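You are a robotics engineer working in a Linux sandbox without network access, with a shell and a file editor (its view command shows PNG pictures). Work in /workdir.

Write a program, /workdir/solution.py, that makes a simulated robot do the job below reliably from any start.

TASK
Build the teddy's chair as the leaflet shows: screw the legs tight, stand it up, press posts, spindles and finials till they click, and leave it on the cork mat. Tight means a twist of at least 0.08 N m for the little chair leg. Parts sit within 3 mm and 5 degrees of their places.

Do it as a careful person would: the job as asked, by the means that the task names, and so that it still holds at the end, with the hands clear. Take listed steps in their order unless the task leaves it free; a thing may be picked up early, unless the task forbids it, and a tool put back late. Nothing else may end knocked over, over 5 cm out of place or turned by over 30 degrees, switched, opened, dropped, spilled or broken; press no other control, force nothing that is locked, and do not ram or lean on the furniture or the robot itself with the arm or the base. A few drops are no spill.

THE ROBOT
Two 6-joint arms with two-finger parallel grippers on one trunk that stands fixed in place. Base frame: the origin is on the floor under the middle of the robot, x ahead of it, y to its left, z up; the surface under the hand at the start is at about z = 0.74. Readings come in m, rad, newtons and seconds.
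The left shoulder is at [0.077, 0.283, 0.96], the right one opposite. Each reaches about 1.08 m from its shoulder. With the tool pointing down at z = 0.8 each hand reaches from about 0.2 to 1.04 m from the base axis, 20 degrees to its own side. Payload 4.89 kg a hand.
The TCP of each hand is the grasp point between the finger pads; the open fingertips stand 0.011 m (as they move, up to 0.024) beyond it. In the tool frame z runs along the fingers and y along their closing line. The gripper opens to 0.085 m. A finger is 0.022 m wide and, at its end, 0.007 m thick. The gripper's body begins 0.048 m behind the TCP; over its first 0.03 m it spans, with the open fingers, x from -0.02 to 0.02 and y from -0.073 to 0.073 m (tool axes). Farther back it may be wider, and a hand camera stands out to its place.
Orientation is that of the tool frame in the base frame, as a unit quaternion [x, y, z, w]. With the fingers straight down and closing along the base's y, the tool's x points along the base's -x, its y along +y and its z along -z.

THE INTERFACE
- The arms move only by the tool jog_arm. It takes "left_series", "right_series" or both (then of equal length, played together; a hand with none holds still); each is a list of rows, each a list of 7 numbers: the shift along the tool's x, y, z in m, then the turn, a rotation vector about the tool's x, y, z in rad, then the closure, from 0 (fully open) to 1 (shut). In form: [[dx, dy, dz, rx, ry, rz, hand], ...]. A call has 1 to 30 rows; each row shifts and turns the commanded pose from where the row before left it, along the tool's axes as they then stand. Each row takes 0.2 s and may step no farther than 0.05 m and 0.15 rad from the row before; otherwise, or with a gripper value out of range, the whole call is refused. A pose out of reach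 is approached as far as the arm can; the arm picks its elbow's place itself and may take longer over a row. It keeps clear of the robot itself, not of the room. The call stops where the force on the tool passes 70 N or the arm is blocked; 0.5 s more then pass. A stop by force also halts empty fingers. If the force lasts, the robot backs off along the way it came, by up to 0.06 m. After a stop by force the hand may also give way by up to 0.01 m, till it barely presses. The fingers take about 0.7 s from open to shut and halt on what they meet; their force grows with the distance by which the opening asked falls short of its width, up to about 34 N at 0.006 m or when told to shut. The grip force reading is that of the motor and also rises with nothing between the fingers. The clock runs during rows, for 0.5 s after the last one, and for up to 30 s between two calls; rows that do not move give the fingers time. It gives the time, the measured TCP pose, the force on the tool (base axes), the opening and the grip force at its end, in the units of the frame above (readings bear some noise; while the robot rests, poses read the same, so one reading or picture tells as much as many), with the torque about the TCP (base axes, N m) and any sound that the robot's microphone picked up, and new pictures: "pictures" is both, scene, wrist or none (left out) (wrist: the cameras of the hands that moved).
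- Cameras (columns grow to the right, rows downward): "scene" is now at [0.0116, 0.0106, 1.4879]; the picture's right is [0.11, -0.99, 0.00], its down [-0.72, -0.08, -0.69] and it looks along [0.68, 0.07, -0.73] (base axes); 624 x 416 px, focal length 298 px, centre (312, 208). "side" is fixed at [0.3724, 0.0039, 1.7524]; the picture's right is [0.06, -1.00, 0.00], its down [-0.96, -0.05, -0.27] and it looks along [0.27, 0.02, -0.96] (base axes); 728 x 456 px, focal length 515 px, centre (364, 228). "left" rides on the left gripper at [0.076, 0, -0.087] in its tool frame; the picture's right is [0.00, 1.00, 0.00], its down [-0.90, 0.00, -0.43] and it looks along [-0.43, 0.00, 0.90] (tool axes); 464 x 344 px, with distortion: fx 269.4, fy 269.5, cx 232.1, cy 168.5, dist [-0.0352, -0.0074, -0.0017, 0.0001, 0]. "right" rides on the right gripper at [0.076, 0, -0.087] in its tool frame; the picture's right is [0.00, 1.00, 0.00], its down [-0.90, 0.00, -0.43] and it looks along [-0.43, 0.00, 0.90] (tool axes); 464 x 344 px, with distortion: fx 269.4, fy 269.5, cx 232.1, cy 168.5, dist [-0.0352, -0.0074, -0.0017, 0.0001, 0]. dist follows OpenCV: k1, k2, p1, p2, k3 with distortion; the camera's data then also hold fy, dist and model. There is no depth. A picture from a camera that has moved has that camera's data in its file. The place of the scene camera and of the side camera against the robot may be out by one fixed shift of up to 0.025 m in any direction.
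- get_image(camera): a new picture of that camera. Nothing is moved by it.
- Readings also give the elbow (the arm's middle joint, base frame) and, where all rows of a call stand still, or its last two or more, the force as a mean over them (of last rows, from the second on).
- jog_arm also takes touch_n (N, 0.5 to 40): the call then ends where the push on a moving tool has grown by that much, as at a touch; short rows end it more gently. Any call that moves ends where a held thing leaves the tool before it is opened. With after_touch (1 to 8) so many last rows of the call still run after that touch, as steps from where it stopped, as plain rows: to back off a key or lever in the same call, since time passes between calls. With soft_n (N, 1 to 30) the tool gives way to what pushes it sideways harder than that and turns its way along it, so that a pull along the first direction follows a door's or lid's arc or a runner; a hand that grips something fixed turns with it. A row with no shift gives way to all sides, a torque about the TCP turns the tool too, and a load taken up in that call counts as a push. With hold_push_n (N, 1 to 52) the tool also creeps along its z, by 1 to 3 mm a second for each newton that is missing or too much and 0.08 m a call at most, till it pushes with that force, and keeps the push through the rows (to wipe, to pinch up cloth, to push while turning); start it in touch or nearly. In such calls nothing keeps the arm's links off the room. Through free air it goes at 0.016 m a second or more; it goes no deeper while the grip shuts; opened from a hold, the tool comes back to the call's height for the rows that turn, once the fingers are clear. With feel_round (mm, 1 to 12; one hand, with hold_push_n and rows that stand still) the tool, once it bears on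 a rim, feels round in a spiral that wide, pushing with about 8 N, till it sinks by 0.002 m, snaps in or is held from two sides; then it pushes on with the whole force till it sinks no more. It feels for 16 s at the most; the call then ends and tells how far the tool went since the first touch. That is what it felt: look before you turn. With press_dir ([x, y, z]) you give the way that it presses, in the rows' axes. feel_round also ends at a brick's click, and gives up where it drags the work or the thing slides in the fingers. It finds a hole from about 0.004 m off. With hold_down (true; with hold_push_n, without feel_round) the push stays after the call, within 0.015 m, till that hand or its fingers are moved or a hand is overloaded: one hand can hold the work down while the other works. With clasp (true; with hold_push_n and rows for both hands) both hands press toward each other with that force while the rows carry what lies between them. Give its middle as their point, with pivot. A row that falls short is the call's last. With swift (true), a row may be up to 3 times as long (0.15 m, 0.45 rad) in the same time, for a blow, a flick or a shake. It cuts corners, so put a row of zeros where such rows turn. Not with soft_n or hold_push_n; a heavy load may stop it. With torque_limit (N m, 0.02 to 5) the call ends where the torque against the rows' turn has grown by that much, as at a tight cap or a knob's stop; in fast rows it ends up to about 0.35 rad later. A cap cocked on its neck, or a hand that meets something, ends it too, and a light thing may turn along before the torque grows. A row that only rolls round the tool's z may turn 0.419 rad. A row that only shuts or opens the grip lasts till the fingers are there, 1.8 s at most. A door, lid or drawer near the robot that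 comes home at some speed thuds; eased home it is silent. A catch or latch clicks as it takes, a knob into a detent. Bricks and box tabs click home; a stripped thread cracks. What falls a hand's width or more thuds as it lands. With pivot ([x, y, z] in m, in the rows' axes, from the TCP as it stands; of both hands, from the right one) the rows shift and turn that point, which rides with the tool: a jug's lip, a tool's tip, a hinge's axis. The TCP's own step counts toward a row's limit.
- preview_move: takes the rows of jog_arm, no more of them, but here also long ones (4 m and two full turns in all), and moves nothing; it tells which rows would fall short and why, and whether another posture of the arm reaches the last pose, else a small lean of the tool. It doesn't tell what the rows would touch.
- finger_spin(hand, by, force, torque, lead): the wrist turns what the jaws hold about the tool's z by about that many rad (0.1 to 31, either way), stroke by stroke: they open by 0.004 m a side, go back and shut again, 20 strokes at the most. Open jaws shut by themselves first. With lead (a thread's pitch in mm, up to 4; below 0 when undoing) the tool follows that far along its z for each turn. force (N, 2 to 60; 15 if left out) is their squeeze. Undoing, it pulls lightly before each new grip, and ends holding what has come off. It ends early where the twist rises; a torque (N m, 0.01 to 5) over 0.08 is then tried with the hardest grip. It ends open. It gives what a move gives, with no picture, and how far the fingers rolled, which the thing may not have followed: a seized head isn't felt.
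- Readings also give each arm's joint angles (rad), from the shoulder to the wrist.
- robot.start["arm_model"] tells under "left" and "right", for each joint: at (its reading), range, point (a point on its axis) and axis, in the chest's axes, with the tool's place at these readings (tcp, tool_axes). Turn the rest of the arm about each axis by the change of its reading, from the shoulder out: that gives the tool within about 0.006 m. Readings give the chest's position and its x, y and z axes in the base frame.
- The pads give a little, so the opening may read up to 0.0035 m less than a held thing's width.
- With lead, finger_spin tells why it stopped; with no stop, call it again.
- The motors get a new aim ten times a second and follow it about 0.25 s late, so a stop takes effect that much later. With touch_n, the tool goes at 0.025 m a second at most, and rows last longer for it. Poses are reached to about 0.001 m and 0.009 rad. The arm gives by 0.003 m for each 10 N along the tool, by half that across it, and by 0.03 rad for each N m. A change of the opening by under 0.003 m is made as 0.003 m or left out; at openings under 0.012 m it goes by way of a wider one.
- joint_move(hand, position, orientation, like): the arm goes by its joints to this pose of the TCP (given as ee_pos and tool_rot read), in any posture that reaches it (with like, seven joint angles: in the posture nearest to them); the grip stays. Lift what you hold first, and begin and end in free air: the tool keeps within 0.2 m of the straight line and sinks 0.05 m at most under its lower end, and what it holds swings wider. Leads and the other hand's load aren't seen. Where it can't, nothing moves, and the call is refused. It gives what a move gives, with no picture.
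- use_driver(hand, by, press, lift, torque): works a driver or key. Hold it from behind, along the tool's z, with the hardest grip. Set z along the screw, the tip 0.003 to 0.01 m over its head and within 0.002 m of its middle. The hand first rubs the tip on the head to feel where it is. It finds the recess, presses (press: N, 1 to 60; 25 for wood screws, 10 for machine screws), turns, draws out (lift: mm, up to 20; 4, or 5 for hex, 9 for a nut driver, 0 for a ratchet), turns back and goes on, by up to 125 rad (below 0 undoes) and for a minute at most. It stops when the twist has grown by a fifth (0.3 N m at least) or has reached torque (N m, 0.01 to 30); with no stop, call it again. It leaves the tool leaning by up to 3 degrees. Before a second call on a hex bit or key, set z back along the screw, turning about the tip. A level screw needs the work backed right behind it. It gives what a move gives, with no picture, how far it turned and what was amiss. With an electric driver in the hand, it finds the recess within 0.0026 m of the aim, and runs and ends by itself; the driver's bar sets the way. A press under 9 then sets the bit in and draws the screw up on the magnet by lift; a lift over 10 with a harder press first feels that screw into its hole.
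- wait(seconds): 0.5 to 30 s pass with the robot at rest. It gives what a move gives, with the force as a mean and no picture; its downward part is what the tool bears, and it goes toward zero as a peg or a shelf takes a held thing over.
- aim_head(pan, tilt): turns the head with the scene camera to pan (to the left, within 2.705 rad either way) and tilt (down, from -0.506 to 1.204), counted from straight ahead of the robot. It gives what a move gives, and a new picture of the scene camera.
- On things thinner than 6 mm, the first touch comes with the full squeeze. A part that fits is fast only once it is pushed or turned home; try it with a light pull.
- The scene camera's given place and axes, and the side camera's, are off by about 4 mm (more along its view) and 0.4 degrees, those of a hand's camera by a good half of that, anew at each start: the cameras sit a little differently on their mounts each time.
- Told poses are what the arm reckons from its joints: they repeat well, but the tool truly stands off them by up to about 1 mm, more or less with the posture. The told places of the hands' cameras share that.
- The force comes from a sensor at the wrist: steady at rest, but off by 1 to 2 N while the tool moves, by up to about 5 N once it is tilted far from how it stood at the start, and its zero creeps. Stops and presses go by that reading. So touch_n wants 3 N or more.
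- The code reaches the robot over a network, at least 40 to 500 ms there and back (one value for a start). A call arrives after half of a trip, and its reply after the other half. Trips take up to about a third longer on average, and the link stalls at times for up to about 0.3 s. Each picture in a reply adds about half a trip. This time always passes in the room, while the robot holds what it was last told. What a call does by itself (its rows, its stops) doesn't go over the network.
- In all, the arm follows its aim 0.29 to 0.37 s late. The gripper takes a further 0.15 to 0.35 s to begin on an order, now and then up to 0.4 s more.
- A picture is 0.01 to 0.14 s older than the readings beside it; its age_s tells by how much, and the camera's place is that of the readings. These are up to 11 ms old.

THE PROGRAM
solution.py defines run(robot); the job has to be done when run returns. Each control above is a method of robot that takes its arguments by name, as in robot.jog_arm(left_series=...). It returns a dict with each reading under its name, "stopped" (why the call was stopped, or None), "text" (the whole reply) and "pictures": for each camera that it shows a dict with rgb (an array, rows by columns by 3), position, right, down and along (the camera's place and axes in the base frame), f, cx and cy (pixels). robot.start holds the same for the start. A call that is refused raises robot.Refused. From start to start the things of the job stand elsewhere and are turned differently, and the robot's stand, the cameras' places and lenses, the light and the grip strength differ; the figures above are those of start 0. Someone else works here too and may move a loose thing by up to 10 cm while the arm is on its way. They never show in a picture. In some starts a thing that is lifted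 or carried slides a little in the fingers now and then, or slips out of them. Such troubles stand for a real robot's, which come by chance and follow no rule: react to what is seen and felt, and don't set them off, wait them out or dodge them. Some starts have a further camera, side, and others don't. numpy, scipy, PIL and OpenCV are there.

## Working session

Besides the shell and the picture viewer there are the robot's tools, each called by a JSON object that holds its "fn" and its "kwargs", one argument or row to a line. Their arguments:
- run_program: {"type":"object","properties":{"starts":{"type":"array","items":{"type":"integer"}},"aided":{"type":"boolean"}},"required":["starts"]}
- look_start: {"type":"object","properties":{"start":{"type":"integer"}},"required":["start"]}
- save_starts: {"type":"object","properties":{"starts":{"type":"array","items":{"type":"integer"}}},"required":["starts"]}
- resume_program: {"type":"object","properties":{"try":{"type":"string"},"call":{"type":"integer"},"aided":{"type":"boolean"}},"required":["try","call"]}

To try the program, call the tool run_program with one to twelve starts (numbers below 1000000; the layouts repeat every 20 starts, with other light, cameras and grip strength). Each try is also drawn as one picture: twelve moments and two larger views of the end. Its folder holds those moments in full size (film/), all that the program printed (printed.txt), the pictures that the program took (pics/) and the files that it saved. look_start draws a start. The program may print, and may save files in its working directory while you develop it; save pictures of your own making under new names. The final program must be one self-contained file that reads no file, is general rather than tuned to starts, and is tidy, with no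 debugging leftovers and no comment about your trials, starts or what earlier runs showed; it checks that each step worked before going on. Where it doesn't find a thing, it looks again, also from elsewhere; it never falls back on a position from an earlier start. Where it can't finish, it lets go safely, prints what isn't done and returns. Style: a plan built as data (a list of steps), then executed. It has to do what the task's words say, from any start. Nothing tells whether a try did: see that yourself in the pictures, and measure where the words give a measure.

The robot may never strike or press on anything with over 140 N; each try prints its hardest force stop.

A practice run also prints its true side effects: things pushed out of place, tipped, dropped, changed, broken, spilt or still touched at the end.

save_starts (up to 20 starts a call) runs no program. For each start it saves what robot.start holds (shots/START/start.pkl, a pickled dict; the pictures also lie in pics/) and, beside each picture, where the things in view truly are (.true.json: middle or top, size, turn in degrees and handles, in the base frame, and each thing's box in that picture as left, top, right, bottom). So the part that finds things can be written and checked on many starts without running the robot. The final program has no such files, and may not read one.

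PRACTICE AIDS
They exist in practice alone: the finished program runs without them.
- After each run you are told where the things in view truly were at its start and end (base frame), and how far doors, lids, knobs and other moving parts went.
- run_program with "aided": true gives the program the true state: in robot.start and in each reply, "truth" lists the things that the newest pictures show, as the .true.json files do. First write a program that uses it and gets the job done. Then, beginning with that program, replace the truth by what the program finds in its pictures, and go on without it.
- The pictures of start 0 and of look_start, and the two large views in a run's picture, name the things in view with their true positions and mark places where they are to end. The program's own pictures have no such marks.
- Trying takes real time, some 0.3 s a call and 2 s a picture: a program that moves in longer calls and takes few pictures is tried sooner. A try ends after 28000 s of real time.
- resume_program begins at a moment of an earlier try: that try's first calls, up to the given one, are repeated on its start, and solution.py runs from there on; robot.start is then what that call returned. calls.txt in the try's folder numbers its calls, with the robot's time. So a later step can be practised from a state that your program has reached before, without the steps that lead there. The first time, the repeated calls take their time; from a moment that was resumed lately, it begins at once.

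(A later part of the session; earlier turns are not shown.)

```bash
cd /workdir; ls; wc -l dev/*.py; cat dev/build.sh; cat dev/p1_vision.py
```

```text
__pycache__
dev
pics
runs
shots
solution.py
start0
tmp
    46 dev/ba1.py
    76 dev/devtools.py
    12 dev/e1.py
    61 dev/e10.py
    20 dev/e11.py
    75 dev/e12.py
     9 dev/e13.py
    20 dev/e14.py
    16 dev/e15.py
    55 dev/e16.py
    16 dev/e17.py
    22 dev/e2.py
    32 dev/e3.py
    16 dev/e4.py
    19 dev/e5.py
     8 dev/e6.py
    24 dev/e7.py
    20 dev/e8.py
    61 dev/e9.py
    76 dev/lib0.py
    15 dev/mont.py
    40 dev/off.py
   432 dev/p1_vision.py
   192 dev/p2_arm.py
    89 dev/p3_parts.py
   587 dev/p4_job.py
    14 dev/profs.py
     8 dev/profs2.py
    20 dev/reach.py
     8 dev/slides.py
    18 dev/t1.py
    10 dev/views.py
    49 dev/vis.py
  2166 total
#!/bin/bash
# build.sh [statefile] [tail.py]
cd /workdir
{ cat dev/p[0-9]*.py dev/devtools.py; if [ -n "$1" ]; then echo "STATE = $(cat $1)"; else echo "STATE = None"; fi; [ -n "$2" ] && cat $2; } > solution.py
python3 -m py_compile solution.py && echo built
"""Builds the teddy's chair with two arms, guided by the hand cameras and the wrist sensors."""

import itertools
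import re
from collections import namedtuple
from functools import cached_property

import cv2
import numpy as np
from scipy.ndimage import gaussian_filter1d, map_coordinates
from scipy.optimize import least_squares
from scipy.spatial.transform import Rotation

MM = 0.001
UP = np.array([0.0, 0.0, 1.0])


class Trouble(Exception):
    """A step did not work."""


def check(condition, complaint):
    if not condition:
        raise Trouble(complaint)


# ---------------------------------------------------------------- geometry

def turn(axis, degrees):
    return Rotation.from_euler(axis, degrees, degrees=True).as_matrix()


def unit(vectors):
    return vectors / np.linalg.norm(vectors, axis=-1, keepdims=True)


def mm(*values):
    return np.array(values, float) * MM


def wrap(degrees, period=360.0):
    return (degrees + period / 2) % period - period / 2


class Frame:
    """A place and a set of axes; calling it takes local points to the outer frame."""

    def __init__(self, origin=(0.0, 0.0, 0.0), axes=np.eye(3)):
        self.origin = np.array(origin, float)
        self.axes = np.array(axes, float)

    @classmethod
    def level(cls, origin, yaw=0.0):
        return cls(origin, turn("z", yaw))

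    def __call__(self, points):
        return np.asarray(points, float) @ self.axes.T + self.origin

    def __matmul__(self, other):
        return Frame(self(other.origin), self.axes @ other.axes)

    def __repr__(self):
        return f"{np.round(self.origin / MM, 1)} mm, yaw {self.yaw:.2f}, tilt {self.tilt:.2f}"

    def local(self, points):
        return (np.asarray(points, float) - self.origin) @ self.axes

    def inverse(self):
        return Frame(-self.origin @ self.axes, self.axes.T)

    def shifted(self, shift):
        return Frame(self.origin + shift, self.axes)

    def raised(self, height):
        return self.shifted(UP * height)

    def at_height(self, z):
        return self.raised(z - self.origin[2])

    def angle_to(self, other):
        return np.degrees(Rotation.from_matrix(self.axes.T @ other.axes).magnitude())

    def distance_to(self, other):
        return np.linalg.norm(self.origin - other.origin)

    @property
    def yaw(self):
        return np.degrees(np.arctan2(-self.axes[0, 1], self.axes[1, 1]))

    @property
    def tilt(self):
        return np.degrees(np.arccos(np.clip(self.axes[2, 2], -1, 1)))


def pointing_down(yaw=0.0, pitch=0.0):
    """Tool axes with the camera looking toward yaw and the fingers swung that way by pitch."""
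    return turn("z", yaw) @ turn("y", 180 - pitch)


# ---------------------------------------------------------------- pictures

CAMERA_PLACE = mm(76, 0, -87)
CAMERA_AXES = np.array([[0, 1, 0], [-0.90254, 0, -0.43061], [-0.43061, 0, 0.90254]]).T
RED = np.array([1.0, 0.0, 0.0])
WARM = np.array([1.0, 0.0, -1.0])


class View:
    """A picture with its camera. A hand camera's view also knows the tool and its opening."""

    def __init__(self, picture, tool=None, mount=None, opening=None):
        self.rgb = np.asarray(picture["rgb"], np.float32)
        self.focal = np.array([picture["f"], picture.get("fy", picture["f"])])
        self.centre = np.array([picture["cx"], picture["cy"]])
        self.lens = np.array(picture.get("dist", np.zeros(5)), float)
        axes = np.array([picture[key] for key in ("right", "down", "along")], float).T
        self.camera = Frame(picture["position"], Rotation.from_matrix(axes).as_matrix())
        self.tool, self.opening = None, opening
        if tool is not None:
            self.tool = Frame(tool.origin, self.camera.axes @ CAMERA_AXES.T)
            self.camera = self.tool @ mount

    def project(self, points, camera=None):
        local = (camera or self.camera).local(points)
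        depth = np.maximum(local[..., 2], 1e-6)
        x, y = np.clip(local[..., 0] / depth, -2, 2), np.clip(local[..., 1] / depth, -2, 2)
        k1, k2, p1, p2, k3 = self.lens
        square = x * x + y * y
        gain = 1 + np.minimum(square, 2) * (k1 + np.minimum(square, 2) * (k2 + k3))
        bent = np.stack([x * gain + 2 * p1 * x * y + p2 * (square + 2 * x * x),
                         y * gain + p1 * (square + 2 * y * y) + 2 * p2 * x * y], axis=-1)
        return self.centre + self.focal * bent

    def colours(self, points):
        pixels = self.project(points)
        where = [pixels[..., 1], pixels[..., 0]]
        return np.stack([map_coordinates(self.rgb[..., c], where, order=1, mode="nearest")
                         for c in range(3)], axis=-1)

    def shows(self, points, margin=2):
        """Whether the points lie in the picture and are not behind the fingers."""
        pixels = self.project(points)
        size = np.array(self.rgb.shape[1::-1]) - 1
        seen = np.all((pixels >= margin) & (pixels <= size - margin), axis=-1)
        if self.tool is None:
            return seen
        eye = self.tool.local(self.camera.origin)
        ray = self.tool.local(points) - eye
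        for face in mm(13, 0, -13):
            share = (face - eye[0]) / np.minimum(ray[..., 0], -1e-6)
            side = np.abs(eye[1] + share * ray[..., 1]) - self.opening / 2
            back = 27 * MM - (eye[2] + share * ray[..., 2])
            seen &= ~((share < 1) & (back > 0) & (side > -2 * MM) & (side < 12 * MM + 0.7 * back))
        return seen

    def rays(self, pixels):
        matrix = np.array([[self.focal[0], 0, self.centre[0]], [0, self.focal[1], self.centre[1]], [0, 0, 1]])
        flat = cv2.undistortPoints(np.array(pixels, float).reshape(-1, 1, 2), matrix, self.lens)[:, 0]
        return unit(np.c_[flat, np.ones(len(flat))] @ self.camera.axes.T).reshape(*np.shape(pixels)[:-1], 3)

    @cached_property
    def clear(self):
        """For each pixel, whether it shows the room and not the fingers."""
        rows, columns = np.indices(self.rgb.shape[:2])
        return self.shows(self.camera.origin + 0.3 * self.rays(np.stack([columns, rows], axis=-1)))

    @cached_property
    def edges(self):
        """For each pixel a complex number: up to 1 at a clear edge, at twice its normal's angle."""
        logs = cv2.GaussianBlur(np.log(self.rgb + 16), (0, 0), 0.8)
        slope = np.gradient(logs, axis=1) + 1j * np.gradient(logs, axis=0)
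        field = np.sum(slope ** 2, axis=-1) / (np.sum(np.abs(slope) ** 2, axis=-1) + 0.03 ** 2) * self.clear
        return cv2.GaussianBlur(field.real, (0, 0), 0.7) + 1j * cv2.GaussianBlur(field.imag, (0, 0), 0.7)

    def pixel_size(self, points):
        return np.linalg.norm(points - self.camera.origin, axis=-1) / self.focal[0]


class Map:
    """A view redrawn from straight above, true to scale in the plane of its centre."""

    def __init__(self, view, centre, half, cell):
        self.cell = cell
        counts = np.round(np.broadcast_to(half, 2) / cell).astype(int)
        x, y = np.mgrid[-counts[0]:counts[0] + 1, -counts[1]:counts[1] + 1] * cell
        self.points = centre + np.stack([x, y, np.zeros_like(x)], axis=-1)
        self.rgb = view.colours(self.points)
        self.seen = view.shows(self.points)

    def blurred(self, image, width):
        return cv2.GaussianBlur(np.asarray(image, np.float32), (0, 0), width / self.cell)


def tints(rgb):
    """Blue and green against red, on a log scale: shade hardly changes them."""
    logs = np.log(rgb + 6.0)
    return logs[..., 2] - logs[..., 0], logs[..., 1] - logs[..., 0]


def match_rectangle(chart, mask, size):
    """The level frame of the rectangle that best covers the mask, and the share it fills."""
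    image = np.where(chart.seen, np.where(mask, 1.0, -1.0), 0.0).astype(np.float32)
    reach = int((np.hypot(*size) / 2 + 20 * MM) / chart.cell)
    x, y = np.mgrid[-reach:reach + 1, -reach:reach + 1] * chart.cell
    best = (-np.inf, None)
    for yaw in np.arange(-90, 90, 3.0):
        cos, sin = np.cos(np.radians(yaw)), np.sin(np.radians(yaw))
        outside = np.maximum(np.abs(x * cos + y * sin) - size[0] / 2,
                             np.abs(y * cos - x * sin) - size[1] / 2)
        inner, rim = outside < 0, (outside >= 0) & (outside < 15 * MM)
        kernel = (inner / inner.sum() - 0.5 * rim / rim.sum()).astype(np.float32)
        score = cv2.filter2D(image, -1, kernel, borderType=cv2.BORDER_CONSTANT)
        peak = np.unravel_index(np.argmax(score), score.shape)
        if score[peak] > best[0]:
            best = (score[peak], Frame.level(chart.points[peak], yaw))
    return best[1], (best[0] + 0.5) / 2


# ---------------------------------------------------------------- shapes

# Points on an outline. The key is the colour mix that drops on the outer side; without a key
# any change of colour counts.
Edges = namedtuple("Edges", "points tangents outward key")


def only(edges, keep):
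    return Edges(*(column[keep] for column in edges[:3]), edges.key)


class Board:
    """A flat piece. Corners are x, y, radius, anticlockwise; holes and bores are x, y, radius.

    Holes show as dark spots, while the room is seen through bores.
    """

    def __init__(self, corners, bottom, top, holes=(), bores=(), key=None, spacing=4 * MM):
        self.corners, self.bottom, self.top = corners, bottom, top
        self.holes, self.bores, self.key = holes, bores, key
        middles = corners[:, :2] - np.sign(corners[:, :2]) * corners[:, 2:]
        rim = []
        for k, radius in enumerate(corners[:, 2]):
            start = np.arctan2(*np.sign(corners[k, 1::-1])) - np.pi / 4
            for angle in np.arange(start, start + np.pi / 2, spacing / radius):
                normal = np.array([np.cos(angle), np.sin(angle)])
                rim.append([*middles[k] + radius * normal, top, *normal, 0])
            normal = np.array([-np.sin(start), np.cos(start)])
            first, last = (middles[n % 4] + corners[n % 4, 2] * normal for n in (k, k + 1))
            for share in np.arange(0, 1, spacing / np.linalg.norm(last - first)):
                rim.append([*first + share * (last - first), top, *normal, 0])
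        self.rim, self.normals = np.split(np.array(rim), 2, axis=1)
        self.side = self.rim[self.normals[:, 1] > 1e-6][:, :2].T
        self.side = self.side[:, np.argsort(self.side[0])]

    @staticmethod
    def ring(x, y, radius, z, key):
        angles = np.linspace(0, 2 * np.pi, int(6 * radius / MM), endpoint=False)
        radial = np.c_[np.cos(angles), np.sin(angles), np.zeros(len(angles))]
        return Edges([x, y, z] + radius * radial, np.cross(UP, radial), -radial, key)

    def edges(self, eye):
        points = self.rim.copy()
        points[np.sum((eye - points) * self.normals, axis=1) > 0, 2] = self.bottom
        found = [Edges(points, np.cross(UP, self.normals), self.normals, self.key)]
        found += [self.ring(*hole, self.top, RED) for hole in self.holes]
        for bore in self.bores:
            upper, lower = (self.ring(*bore, z, None) for z in (self.top, self.bottom))
            found.append(only(upper, np.sum((eye - upper.points) * upper.outward, axis=1) < 0))
            found.append(lower)
        return found

    def holds(self, points, margin):
        x, y, z = np.moveaxis(points, -1, 0)
        inside = (np.abs(y) < np.interp(x, *self.side, -1, -1) + margin)
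        inside &= (z > self.bottom - margin) & (z < self.top + margin)
        for across, along, bore in self.bores:
            inside &= np.hypot(x - across, y - along) > bore - margin
        return inside


class Lathe:
    """A turned piece. The profile lists height and radius from the bottom up."""

    def __init__(self, profile, spacing=2.5 * MM):
        self.heights, self.radii = np.transpose(profile)
        self.bottom, self.top, self.spacing = self.heights[0], self.heights[-1], spacing
        path = np.array([[self.bottom, 0], *profile, [self.top, 0]])
        along = np.r_[0, np.cumsum(np.linalg.norm(np.diff(path, axis=0), axis=1))]
        fine = np.arange(0, along[-1], 0.02 * MM)
        z, r = (gaussian_filter1d(np.interp(fine, along, column), 20) for column in path.T)
        lean = np.arctan2(-np.gradient(r), np.gradient(z))
        effort = (0.7 * fine + 30 * MM * np.r_[0, np.cumsum(np.abs(np.diff(lean)))]) / spacing
        picks = np.searchsorted(effort, np.arange(1, effort[-1] - 1))
        self.path = z[picks], r[picks], lean[picks]

    def edges(self, eye):
        z, r, lean = self.path
        cosine = (r + np.tan(lean) * (z - eye[2])) / np.hypot(*eye[:2])
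        k = np.tile(np.flatnonzero(np.abs(cosine) < 1), 2)
        angle = np.arctan2(eye[1], eye[0]) + np.arccos(cosine[k]) * np.repeat([1, -1], len(k) // 2)
        radial = np.c_[np.cos(angle), np.sin(angle), np.zeros(len(k))]
        points = r[k, None] * radial + z[k, None] * UP
        outward = np.cos(lean[k, None]) * radial + np.sin(lean[k, None]) * UP
        spread = np.unique(np.round(points / self.spacing), axis=0, return_index=True)[1]
        return [only(Edges(points, np.cross(outward, unit(points - eye)), outward, None), spread)]

    def holds(self, points, margin):
        radius = np.interp(points[..., 2], self.heights, self.radii + margin, 0, 0)
        return np.hypot(points[..., 0], points[..., 1]) < radius


class Model:
    """Shapes at their frames, and further ones that are not looked for but hide what lies behind."""

    SIGHT = np.r_[mm(*np.arange(-14, 14, 0.7)), mm(*np.arange(14, 240, 3))]

    def __init__(self, members, blinds=(), groups=slice(None)):
        self.members, self.blinds, self.groups = list(members), list(blinds), groups

    @classmethod
    def of(cls, shape, blinds=(), groups=slice(None)):
        return cls([(shape, Frame())], blinds, groups)

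    def outline(self, eye):
        """The Edges that are seen from eye."""
        found = []
        for own, (shape, frame) in enumerate(self.members):
            for edges in shape.edges(frame.local(eye))[self.groups]:
                edges = Edges(frame(edges.points), edges.tangents @ frame.axes.T,
                              edges.outward @ frame.axes.T, edges.key)
                found.append(only(edges, ~self.hidden(edges, eye, own)))
        return found

    def hidden(self, edges, eye, own):
        starts, rays = edges.points + 0.4 * MM * edges.outward, unit(eye - edges.points)
        hidden = np.zeros(len(starts), bool)
        for k, (shape, frame) in enumerate(self.members + self.blinds):
            behind = k == own and isinstance(shape, Lathe)
            sight = self.SIGHT if behind else self.SIGHT[self.SIGHT > 0]
            lines = frame.local(starts)[:, None] + sight[:, None] * (rays @ frame.axes)[:, None]
            hidden |= shape.holds(lines, 0.0 if k == own else 0.6 * MM).any(axis=1)
        return hidden


# ---------------------------------------------------------------- finding shapes in pictures

Fit = namedtuple("Fit", "frame share shares")
SHIFT = (0, 1)
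LEVEL = (0, 1, 5)
FLOATING = (0, 1, 2, 5)


def grid(*spans, step):
    """All shifts up to the given spans along x, y and z."""
    lines = [np.arange(-int(span / step), int(span / step) + 1) * step for span in spans]
    return np.stack(np.meshgrid(*lines), axis=-1).reshape(-1, 3)


def rate_outline(views, model, frame, shifts):
    """For each shift of the frame, how well the outline runs along edges of the views: 0 to 1."""
    total = 0.0
    for view in views:
        edges = model.outline(frame.local(view.camera.origin))
        points = frame(np.concatenate([e.points for e in edges]))
        tangents = np.concatenate([e.tangents for e in edges]) @ frame.axes.T
        run = (view.project(points + MM * tangents) - view.project(points)) @ [1, 1j]
        pixels = np.rint(view.project(points + shifts[:, None])).astype(int)
        columns, rows = np.moveaxis(np.clip(pixels, 0, np.array(view.rgb.shape[1::-1]) - 1), -1, 0)
        total += np.mean(-(view.edges[rows, columns] * np.exp(-2j * np.angle(run))).real, axis=1)
    return total / len(views)


def search_outline(views, model, frames, shifts):
    """The best of the frames with the best of the shifts, and its rating."""
    ratings = np.array([rate_outline(views, model, frame, shifts) for frame in frames])
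    k, n = np.unravel_index(np.argmax(ratings), ratings.shape)
    return frames[k].shifted(shifts[n]), ratings[k, n]


def find_level(views, model, guess, span, turning, free=LEVEL):
    """Fits a thing that stands level within span and turning (degrees) of the guess."""
    frames = [guess @ Frame.level((0, 0, 0), yaw) for yaw in np.arange(-(turning // 2), turning // 2 + 1) * 2]
    frame, _ = search_outline(views, model, frames, grid(span, span, 0, step=max(1.5 * MM, span / 40)))
    return fit_outline(views, model, frame, free if turning else SHIFT, reaches=(3, 2, 1.2))


def measure_edges(view, frame, edges, reach):
    """For each edge point: its place, the way across it, and the offset and strength found."""
    points = frame(edges.points)
    across = unit(np.cross(points - view.camera.origin, edges.tangents @ frame.axes.T))
    across *= np.sign(np.sum(across * (edges.outward @ frame.axes.T), axis=1))[:, None]
    pixel = view.pixel_size(points)
    count = int(np.ceil(3 * reach / view.pixel_size(frame.origin))) + 2
    step = (reach / (count - 2))
    line = points[:, None] + np.arange(-count - 4, count + 5)[:, None] * step * across[:, None]
    slope = -gaussian_filter1d(view.colours(line), 1.5, axis=1, order=1)[:, 4:-4]
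    slope = np.linalg.norm(slope, axis=-1) if edges.key is None else slope @ edges.key
    peak = 1 + np.argmax(slope[:, 1:-1], axis=1)
    low, mid, high = (slope[np.arange(len(peak)), peak + k] for k in (-1, 0, 1))
    bend = np.minimum(low - 2 * mid + high, -1e-6)
    offset = (peak - count + np.clip((low - high) / (2 * bend), -1, 1)) * step
    strength = np.where((mid >= low) & (mid >= high), mid * pixel / step, 0)
    seen = view.shows(line[:, count + 4 + np.array([-4, 0, 4])]).all(axis=1)
    return points, across, offset, strength, pixel, seen


def fit_outline(views, model, frame, free=LEVEL, reaches=(4, 2, 1.2), faint=3.0):
    """Moves frame along and about the free axes (0-2, 3-5) until the model lies on edges."""
    free = list(free)
    for reach in mm(*reaches):
        found = [(k, measure_edges(view, frame, edges, reach)) for view in views
                 for k, edges in enumerate(model.outline(frame.local(view.camera.origin)))]
        group = np.concatenate([np.full(len(m[0]), k) for k, m in found])
        points, across, offset, strength, pixel, seen = (
            np.concatenate(column) for column in zip(*(m for _, m in found)))
        usable = seen & (strength > faint)
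        motion = np.c_[across, np.cross(points - frame.origin, across)]
        motion = np.c_[motion[:, :3] @ frame.axes, motion[:, 3:] @ frame.axes][:, free]
        swell = np.eye(found[-1][0] + 1)[group]
        design, wanted = np.c_[motion, swell] / pixel[:, None], offset / pixel
        prior = np.diag([1 / (10 * MM) if axis < 3 else 1 / 0.1 for axis in free]
                        + [1 / (0.15 * MM)] * swell.shape[1])
        change = np.zeros(design.shape[1])
        for width in np.geomspace(max(reach / np.median(pixel), 0.6), 0.4, 8):
            weight = usable / (1 + ((wanted - design @ change) / width) ** 2) ** 2
            normal = design.T @ (design * weight[:, None]) + prior ** 2
            change = np.linalg.solve(normal, design.T @ (weight * wanted))
        twist = np.zeros(6)
        twist[free] = change[:len(free)]
        frame = frame @ Frame(twist[:3], Rotation.from_rotvec(twist[3:]).as_matrix())
    good = usable & (np.abs(wanted - design @ change) < 0.8)
    shares = (good @ swell) / np.maximum(seen @ swell, 0.5 * swell.sum(axis=0) + 0.1)
    return Fit(frame, good.sum() / max(seen.sum(), 0.3 * len(seen), 1), shares)
```

```bash
cd /workdir; cat dev/p2_arm.py; cat dev/devtools.py
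```

```text
# ---------------------------------------------------------------- arms

FULL_OPENING = 85 * MM
FINGER_REACH = 24 * MM
ARM_LENGTH = 0.817
WRIST_ASIDE, WRIST_BEHIND, WRIST_ABOVE = 0.127, 0.1, 0.242
ROLL_RANGE = 168
GIVE = 0.3 * MM


class Body:
    """The robot, with the newest readings and the clicks heard so far."""

    def __init__(self, robot):
        self.robot = robot
        self.readings = robot.start
        self.clicks = 0

    def do(self, control, **arguments):
        try:
            reply = getattr(self.robot, control)(**arguments)
        except self.robot.Refused as refusal:
            raise Trouble(f"{control} was refused: {refusal}") from refusal
        if "time_s" in reply:
            self.readings = reply
        self.clicks += len(re.findall(r"heard:.*(?:snap|click)", reply["text"]))
        return reply


class Arm:
    """One arm. While it carries a part, held is that part's frame in the tool's."""

    def __init__(self, body, side):
        self.body, self.side = body, side
        self.sign = 1 if side == "left" else -1
        self.closure = float(np.clip(1 - self.opening / FULL_OPENING, 0, 1))
        self.mount = Frame(CAMERA_PLACE, CAMERA_AXES)
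        self.base = np.array([0.06, self.sign * 0.42, 0.96])
        self.load, self.held = None, None

    def reading(self, name):
        return np.array(self.body.readings[f"{self.side}_{name}"], float)

    @property
    def tool(self):
        return Frame(self.reading("ee_pos"), Rotation.from_quat(self.reading("tool_rot")).as_matrix())

    @property
    def opening(self):
        return float(self.reading("gripper_width"))

    @property
    def roll(self):
        """How far the last joint stands from its middle, as a turn about the tool's z."""
        return -self.sign * self.reading("joint angles")[6]

    def bearing(self, point):
        """The tool's yaw over this point with the last joint in its middle."""
        x, y = (point - self.base)[:2]
        return np.degrees(np.arctan2(y, x) + self.sign * np.arcsin(WRIST_ASIDE / np.hypot(x, y)))

    def twist_for(self, frame):
        """How far from its middle the last joint has to turn for this pose, in degrees."""
        return wrap(frame.yaw - self.bearing(frame.origin))

    def spare_reach(self, points):
        """How much farther the arm could stretch with the tool pointing down at these points."""
        way = np.asarray(points) - self.base
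        out = np.sqrt(way[..., 0] ** 2 + way[..., 1] ** 2 - WRIST_ASIDE ** 2)
        return ARM_LENGTH - np.hypot(out - WRIST_BEHIND, way[..., 2] + WRIST_ABOVE)

    def within_reach(self, frame, spare=8 * MM):
        """The frame, drawn toward the arm's base as far as needed."""
        inward = unit((self.base - frame.origin) * [1, 1, 0])
        while self.spare_reach(frame.origin) < spare:
            frame = frame.shifted(inward * 2 * MM)
        return frame

    def row(self, shift=(0, 0, 0), spin=(0, 0, 0)):
        return [*map(float, shift), *map(float, spin), self.closure]

    def rows(self, start, end, pace=0.045, swing=0.14):
        shift = end.origin - start.origin
        spin = Rotation.from_matrix(start.axes.T @ end.axes).as_rotvec()
        count = int(max(1, np.ceil(np.linalg.norm(shift) / pace), np.ceil(np.linalg.norm(spin) / swing)))
        step = Rotation.from_rotvec(spin / count).as_matrix()
        rows, axes = [], start.axes
        for _ in range(count):
            rows.append(self.row(shift @ axes / count, spin / count))
            axes = axes @ step
        return rows

    def rolling(self, angle):
        count = max(1, int(np.ceil(abs(angle) / 0.41)))
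        return [self.row(spin=(0, 0, angle / count))] * count

    def play(self, rows, **options):
        for first in range(0, len(rows), 30):
            reply = self.body.do("jog_arm", **{f"{self.side}_series": rows[first:first + 30]}, **options)
            if reply["stopped"]:
                break
        check("left the tool" not in reply["text"], f"the {self.side} hand lost what it held")
        return reply

    def move(self, *targets, pace=0.045, swing=0.14):
        """Through free air by way of the targets; the last must be reached."""
        rows, start = [], self.tool
        for target in targets:
            rows += self.rows(start, target, pace, swing)
            start = target
        for _ in range(3):
            stop = self.play(rows)["stopped"]
            check(not stop, f"the {self.side} arm met something: {stop}")
            if not self.is_at(start):
                self.play([self.row()] * 3)
            if self.is_at(start):
                return
            rows = self.rows(self.tool, start, pace, swing)
        raise Trouble(f"the {self.side} arm does not reach {start.origin.round(3)}")

    def is_at(self, target):
        return self.tool.distance_to(target) < 4 * MM and self.tool.angle_to(target) < 1.5

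    def travel(self, target, height):
        """Up to height, across and down to target, turning the wrist the way its joint allows."""
        tool = self.tool
        start, end = (f if f.origin[2] > height - MM else self.within_reach(f.at_height(height))
                      for f in (tool, target))
        yaws = [self.bearing(f.origin) + self.twist_for(f) for f in (start, end)]
        middle = Frame((start.origin + end.origin) / 2, pointing_down(np.mean(yaws)))
        stops = [start, *([middle] if abs(yaws[1] - yaws[0]) > 150 else []), end]
        self.move(*[b for a, b in zip([tool] + stops, stops)
                    if min(a.distance_to(b), b.distance_to(target)) > MM or b is middle], target)

    def settle(self, target, point=(0, 0, 0), tolerance=0.6 * MM, tries=5):
        """Creeps on until the given point of the tool stands over its target."""
        for _ in range(tries):
            tool = self.tool
            miss = target(point) - tool(point)
            lean = Rotation.from_matrix(tool.axes.T @ target.axes).as_rotvec()
            lean[np.degrees(np.abs(lean)) < 0.45] = 0
            trace("settle", miss / MM, np.degrees(lean))
            if np.hypot(*miss[:2]) < tolerance and abs(miss[2]) < MM and not lean.any():
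                return
            axes = tool.axes @ Rotation.from_rotvec(0.7 * lean).as_matrix()
            self.play(self.rows(tool, Frame(tool(point) + 0.7 * miss - axes @ point, axes)))

    def slide(self, shift, pace, **options):
        """A straight shift of the commanded pose, in base axes."""
        tool = self.tool
        return self.play(self.rows(tool, tool.shifted(shift), pace), **options)

    def lower_to(self, z, touch=4, pace=1.5 * MM):
        """Straight down to this height; tells whether it touched something on the way."""
        return bool(self.slide(UP * (z - self.tool.origin[2]), pace, touch_n=touch)["stopped"])

    def upward_force(self, shift=0.0):
        """The mean upward force on the tool at rest, after a small step along the tool."""
        self.play([self.row((0, 0, shift))] + [self.row()] * 3)
        return self.reading("mean force")[2]

    def push(self, force):
        self.play([self.row()] * 6, hold_push_n=force)

    def ease_off(self, free):
        """Rises until the upward force is back near what it was in free air."""
        for _ in range(4):
            load = self.reading("force")[2] - free
            if load < 3:
                break
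            self.slide(UP * load * GIVE, 3 * MM)

    def aim_opening(self, opening):
        """Sets the opening that the next rows ask for."""
        self.closure = float(np.clip(1 - opening / FULL_OPENING, 0, 1))

    def grip(self, opening):
        self.aim_opening(opening)
        self.play([self.row()])
        return self.opening

    def swing_to(self, target, like):
        """By the joints to target, in the posture nearest to the given angles."""
        reply = self.body.do("joint_move", hand=self.side, position=target.origin.tolist(), like=like,
                             orientation=Rotation.from_matrix(target.axes).as_quat().tolist())
        check(not reply["stopped"], f"the {self.side} arm met something: {reply['stopped']}")

    def look(self):
        reply = self.play([self.row()], pictures="wrist")
        return View(reply["pictures"][self.side], self.tool, self.mount, self.opening)


import pickle, time
np.set_printoptions(precision=2, suppress=True, linewidth=250, legacy="1.25")
DEV = {"job": None, "calls": 0, "truth": [], "t0": time.time()}
_print = print
def note(*a): _print(*a, file=open("log.txt", "a"))
def print(*a, **k):
    _print(*a, **k)
    if not k: note(*a)
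def log(*a):
    j = DEV["job"]
    note(f"#{DEV['calls']} t={j.body.readings['time_s']}", *a)
def trace(*a):
    print(f"#{DEV['calls']}", *a, file=open("trace.txt", "a"))
def _c(t): return np.array(t.get("centre", t.get("top")))
def truth(arm=None, wide=False):
    j = DEV["job"]
    if "truth" not in j.body.robot.start: return
    if arm is not None:
        f = arm.tool @ arm.held; sh = arm.load.kind.shape
        c = f([0, 0, (sh.top + sh.bottom + (8 * MM if arm.load.kind is RAIL else 0)) / 2])
        near = [t for t in DEV["truth"] if np.linalg.norm(_c(t) - c) < 0.04 and t["name"].split()[-1] == arm.load.kind.name.split()[-1]]
        seat = [t for t in DEV["truth"] if "seat" in t["name"]]
        note("    TRUEHELD", [((_c(t) - c) @ arm.tool.axes / MM, t.get("tilt")) for t in near], "seat", [((_c(t) - j.seat.origin) / MM, round(wrap(t["yaw"] + 90 - j.seat.yaw, 180), 1), t.get("tilt")) for t in seat])
        return
    r = j.body.do("get_image", camera="scene")
    c = j.seat.origin
    note("    TRUE", [(t["name"].split()[-1], [int(round(v*1000)) for v in _c(t)], t["yaw"], t.get("tilt")) for t in r["truth"] if wide or (np.hypot(*(_c(t)-c)[:2]) < 0.15 and (j.parts[-1].fitted or t["name"].split()[-1] in ("seat", "mat")))])
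_do = Body.do
def _counted(self, control, **kw):
    DEV["calls"] += 1
    r = _do(self, control, **kw)
    if r.get("truth"): DEV["truth"] = r["truth"]
    for l in r["text"].split("\n"):
        if any(w in l.lower() for w in ("sound", "click", "thud", "crack", "heard", "slid", "left the")): log("TEXT", l[:200])
    return r
Body.do = _counted
_look = Arm.look
def _saved(self, *a, **k):
    v = _look(self, *a, **k)
    pickle.dump({"side": self.side, "picture": self.body.readings["pictures"][self.side], "tool": (self.tool.origin, self.tool.axes), "mount": (self.mount.origin, self.mount.axes), "opening": self.opening, "truth": DEV["truth"], "state": _state()}, open(f"v{DEV['calls']:04d}.pkl", "wb"))
    return v
Arm.look = _saved
def _plain(x):
    if isinstance(x, Frame): return ("F", x.origin.tolist(), x.axes.tolist())
    if isinstance(x, np.ndarray): return ("A", x.tolist())
    if isinstance(x, Part): return ("P", DEV["job"].parts.index(x))
    if isinstance(x, dict): return {k: _plain(v) for k, v in x.items()}
    if isinstance(x, list): return [_plain(v) for v in x]
    if isinstance(x, (np.floating, np.integer, np.bool_)): return x.item()
    return x
def _back(x):
    if isinstance(x, tuple) and x and x[0] == "F": return Frame(x[1], x[2])
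    if isinstance(x, tuple) and x and x[0] == "A": return np.array(x[1])
    if isinstance(x, tuple) and x and x[0] == "P": return DEV["job"].parts[x[1]]
    if isinstance(x, dict): return {k: _back(v) for k, v in x.items()}
    if isinstance(x, list): return [_back(v) for v in x]
    return x
def _fields(o, skip): return {k: _plain(v) for k, v in vars(o).items() if k not in skip}
def _state():
    j = DEV["job"]
    return {"job": _fields(j, ("body", "left", "right", "parts")), "left": _fields(j.left, ("body",)), "right": _fields(j.right, ("body",)),
            "parts": [_fields(p, ("kind", "slot", "home", "grip", "side")) for p in j.parts]}
def _load(job, state):
    DEV["job"] = job
    for o, d in [(job, state["job"]), (job.left, state["left"]), (job.right, state["right"]), *zip(job.parts, state["parts"])]:
        for k, v in d.items(): setattr(o, k, _back(v))
def checkpoint(index):
    open(f"state_{DEV['calls']:04d}.txt", "w").write(repr((DEV["calls"], index, _state())))
def restore(job):
    DEV["job"] = job
    if STATE is None: return 0
    DEV["calls"], index, state = STATE
    _load(job, state)
    return index
```

```bash
cd /workdir; cat dev/p3_parts.py
```

```text
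# ---------------------------------------------------------------- the kit

TABLE = 0.74
MAT_TOP = TABLE + 4 * MM
TRAY_TOP = TABLE + 20 * MM
MAT_SIZE = mm(206, 246)
TRAY_SIZE = mm(250, 190)


def rectangle(size, radius):
    return np.array([[x * size[0] / 2, y * size[1] / 2, radius] for x, y in ((1, 1), (-1, 1), (-1, -1), (1, -1))])


MAT = Board(rectangle(MAT_SIZE, MM), TABLE - MAT_TOP, 0.0, spacing=6 * MM)
TRAY = Board(rectangle(TRAY_SIZE, 8 * MM), TABLE - TRAY_TOP, 0.0, key=-WARM, spacing=5 * MM)

# The seat's frame lies on whichever face is up, with x toward the chair's back.
SEAT_THICKNESS = 18 * MM
SEAT_CORNERS = mm([80, 85, 22], [-80, 85, 36], [-80, -85, 36], [80, -85, 22])
LEG_HOLES = mm([-42, 48, 3], [42, -48, 3], [-42, -48, 3], [42, 48, 3])
BACK_HOLES = mm([58, -66, 5.5], [58, 66, 5.5])
FRONT_HOLES = mm([-35, -66, 5.5], [-35, 66, 5.5])
SPINDLE_HOLES = mm([58, -32, 3.5], [58, 0, 3.5], [58, 32, 3.5])
SEAT_UNDERSIDE = Board(SEAT_CORNERS, -SEAT_THICKNESS, 0.0, LEG_HOLES, spacing=6 * MM)
SEAT_FACE = Board(SEAT_CORNERS, -SEAT_THICKNESS, 0.0, [*BACK_HOLES, *FRONT_HOLES, *SPINDLE_HOLES], spacing=6 * MM)

POST_FOOT = [(-12, 3.2), (-8.5, 5), (0, 5), (0, 8.5), (4, 8.5), (10, 7), (24, 8.8), (45, 6.1), (53, 8.5), (60, 8.5)]
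POST_HEAD = [(110, 6), (125, 6), (125, 4), (136.5, 4), (140, 2.5)]
ARMREST_HEIGHT, RAIL_HEIGHT, RAIL_THICKNESS = mm(60, 125, 26)
BIG_HOLE = mm(51.5, 0, 0)

LEG_SHAPE = Lathe(mm((-9, 3), (0, 3), (0, 10), (4, 9.8), (11, 8.2), (15, 10), (17.5, 10.2), (22, 8.7), (32, 9.6),
                     (45, 11.2), (55, 10.4), (66, 8.7), (76, 7.9), (79.5, 10.3), (83, 8.3), (88, 9.4), (125, 6.6)))
LEG_COLLAR_SHAPE = Lathe(np.c_[LEG_SHAPE.heights, LEG_SHAPE.radii][:8], 0.8 * MM)
BACK_POST_SHAPE = Lathe(mm(*POST_FOOT, (60, 6), *POST_HEAD))
POST_HEAD_SHAPE = Lathe(mm(*POST_HEAD), spacing=0.5 * MM)
ARM_POST_SHAPE = Lathe(mm(*POST_FOOT, (60, 4), (66.5, 4), (70, 2.5)), spacing=2 * MM)
SPINDLE_SHAPE = Lathe(mm((-12, 1.6), (-9, 3), (0, 3), (0, 5), (38, 6.2), (102, 4.8), (125, 4.5), (125, 3), (130.5, 3),
                         (133.5, 1.5)))
FINIAL_SHAPE = Lathe(mm((0, 8), (4, 8), (6, 6), (11, 8.9), (15, 9.3), (19.5, 8), (23, 4.6), (24.5, 1.5)), MM)
ARMREST_SHAPE = Board(mm([64.5, 11.2, 10], [-64.5, 13.7, 12], [-64.5, -13.7, 12], [64.5, -11.2, 10]), 0.0, 10 * MM,
                      holes=mm([-41.5, 0, 4.5]), bores=mm([51.5, 0, 6.5]), spacing=3 * MM)
RAIL_SHAPE = Board(rectangle(mm(168, 18), 6 * MM), 0.0, RAIL_THICKNESS, spacing=3 * MM)

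# Hold is the TCP's height over a part's foot, width what the jaws read there, and lead the
# height over its place at which it first meets the chair. The camera is on the part's +x side.
Kind = namedtuple("Kind", "name shape hold width lead")
LEG = Kind("leg", LEG_SHAPE, *mm(85, 20.4, 9))
BACK_POST = Kind("back post", BACK_POST_SHAPE, *mm(97, 11.6, 12))
ARM_POST = Kind("arm post", ARM_POST_SHAPE, *mm(42, 16.5, 12))
ARMREST = Kind("armrest", ARMREST_SHAPE, *mm(22, 25.5, 80))
SPINDLE = Kind("spindle", SPINDLE_SHAPE, *mm(92, 10.6, 12))
RAIL = Kind("top rail", RAIL_SHAPE, *mm(28, 17.7, 15))
FINIAL = Kind("finial", FINIAL_SHAPE, *mm(26, 18.2, 8))


class Part:
    """A part with its slot in the frame of its tray and its home in the frame of the seat."""

    def __init__(self, kind, side, slot, home):
        self.kind, self.side = kind, side
        self.slot, self.home = (Frame.level(mm(*pose[:3]), pose[3]) for pose in (slot, home))
        self.grip = Frame(UP * kind.hold, pointing_down(180))
        self.stray = None
        self.fitted = False


def kit():
    """All parts in the leaflet's order; slots and homes are x, y, z in mm and a yaw."""
    return [
        Part(LEG, "left", (20, 55, 0, 180), (-42, 48, 0, 180)),
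        Part(LEG, "left", (20, -10, 0, 180), (42, -48, 0, 180)),
        Part(LEG, "left", (85, -10, 0, 180), (-42, -48, 0, 180)),
        Part(LEG, "left", (85, 55, 0, 180), (42, 48, 0, 180)),
        Part(BACK_POST, "right", (90, 60, 0, 180), (58, -66, 0, 0)),
        Part(BACK_POST, "right", (90, -60, 0, 180), (58, 66, 0, 0)),
        Part(ARM_POST, "right", (-25, 60, 0, 180), (-35, -66, 0, -90)),
        Part(ARM_POST, "right", (-25, -60, 0, 180), (-35, 66, 0, 90)),
        Part(ARMREST, "left", (-45, 20, 8, 90), (6.5, 66, 60, 0)),
        Part(ARMREST, "left", (45, -68, 8, 0), (6.5, -66, 60, 0)),
        Part(SPINDLE, "right", (33, 60, 0, 180), (58, -32, 0, 90)),
        Part(SPINDLE, "right", (33, -60, 0, 180), (58, 0, 0, 90)),
        Part(SPINDLE, "right", (60, 0, 0, 180), (58, 32, 0, 90)),
        Part(RAIL, "right", (-90, 0, 0, 90), (58, 0, 125, 90)),
        Part(FINIAL, "left", (-98, -45, 0, 180), (58, 66, 151, 0)),
        Part(FINIAL, "left", (-98, 45, 0, 180), (58, -66, 151, 0)),
    ]
```

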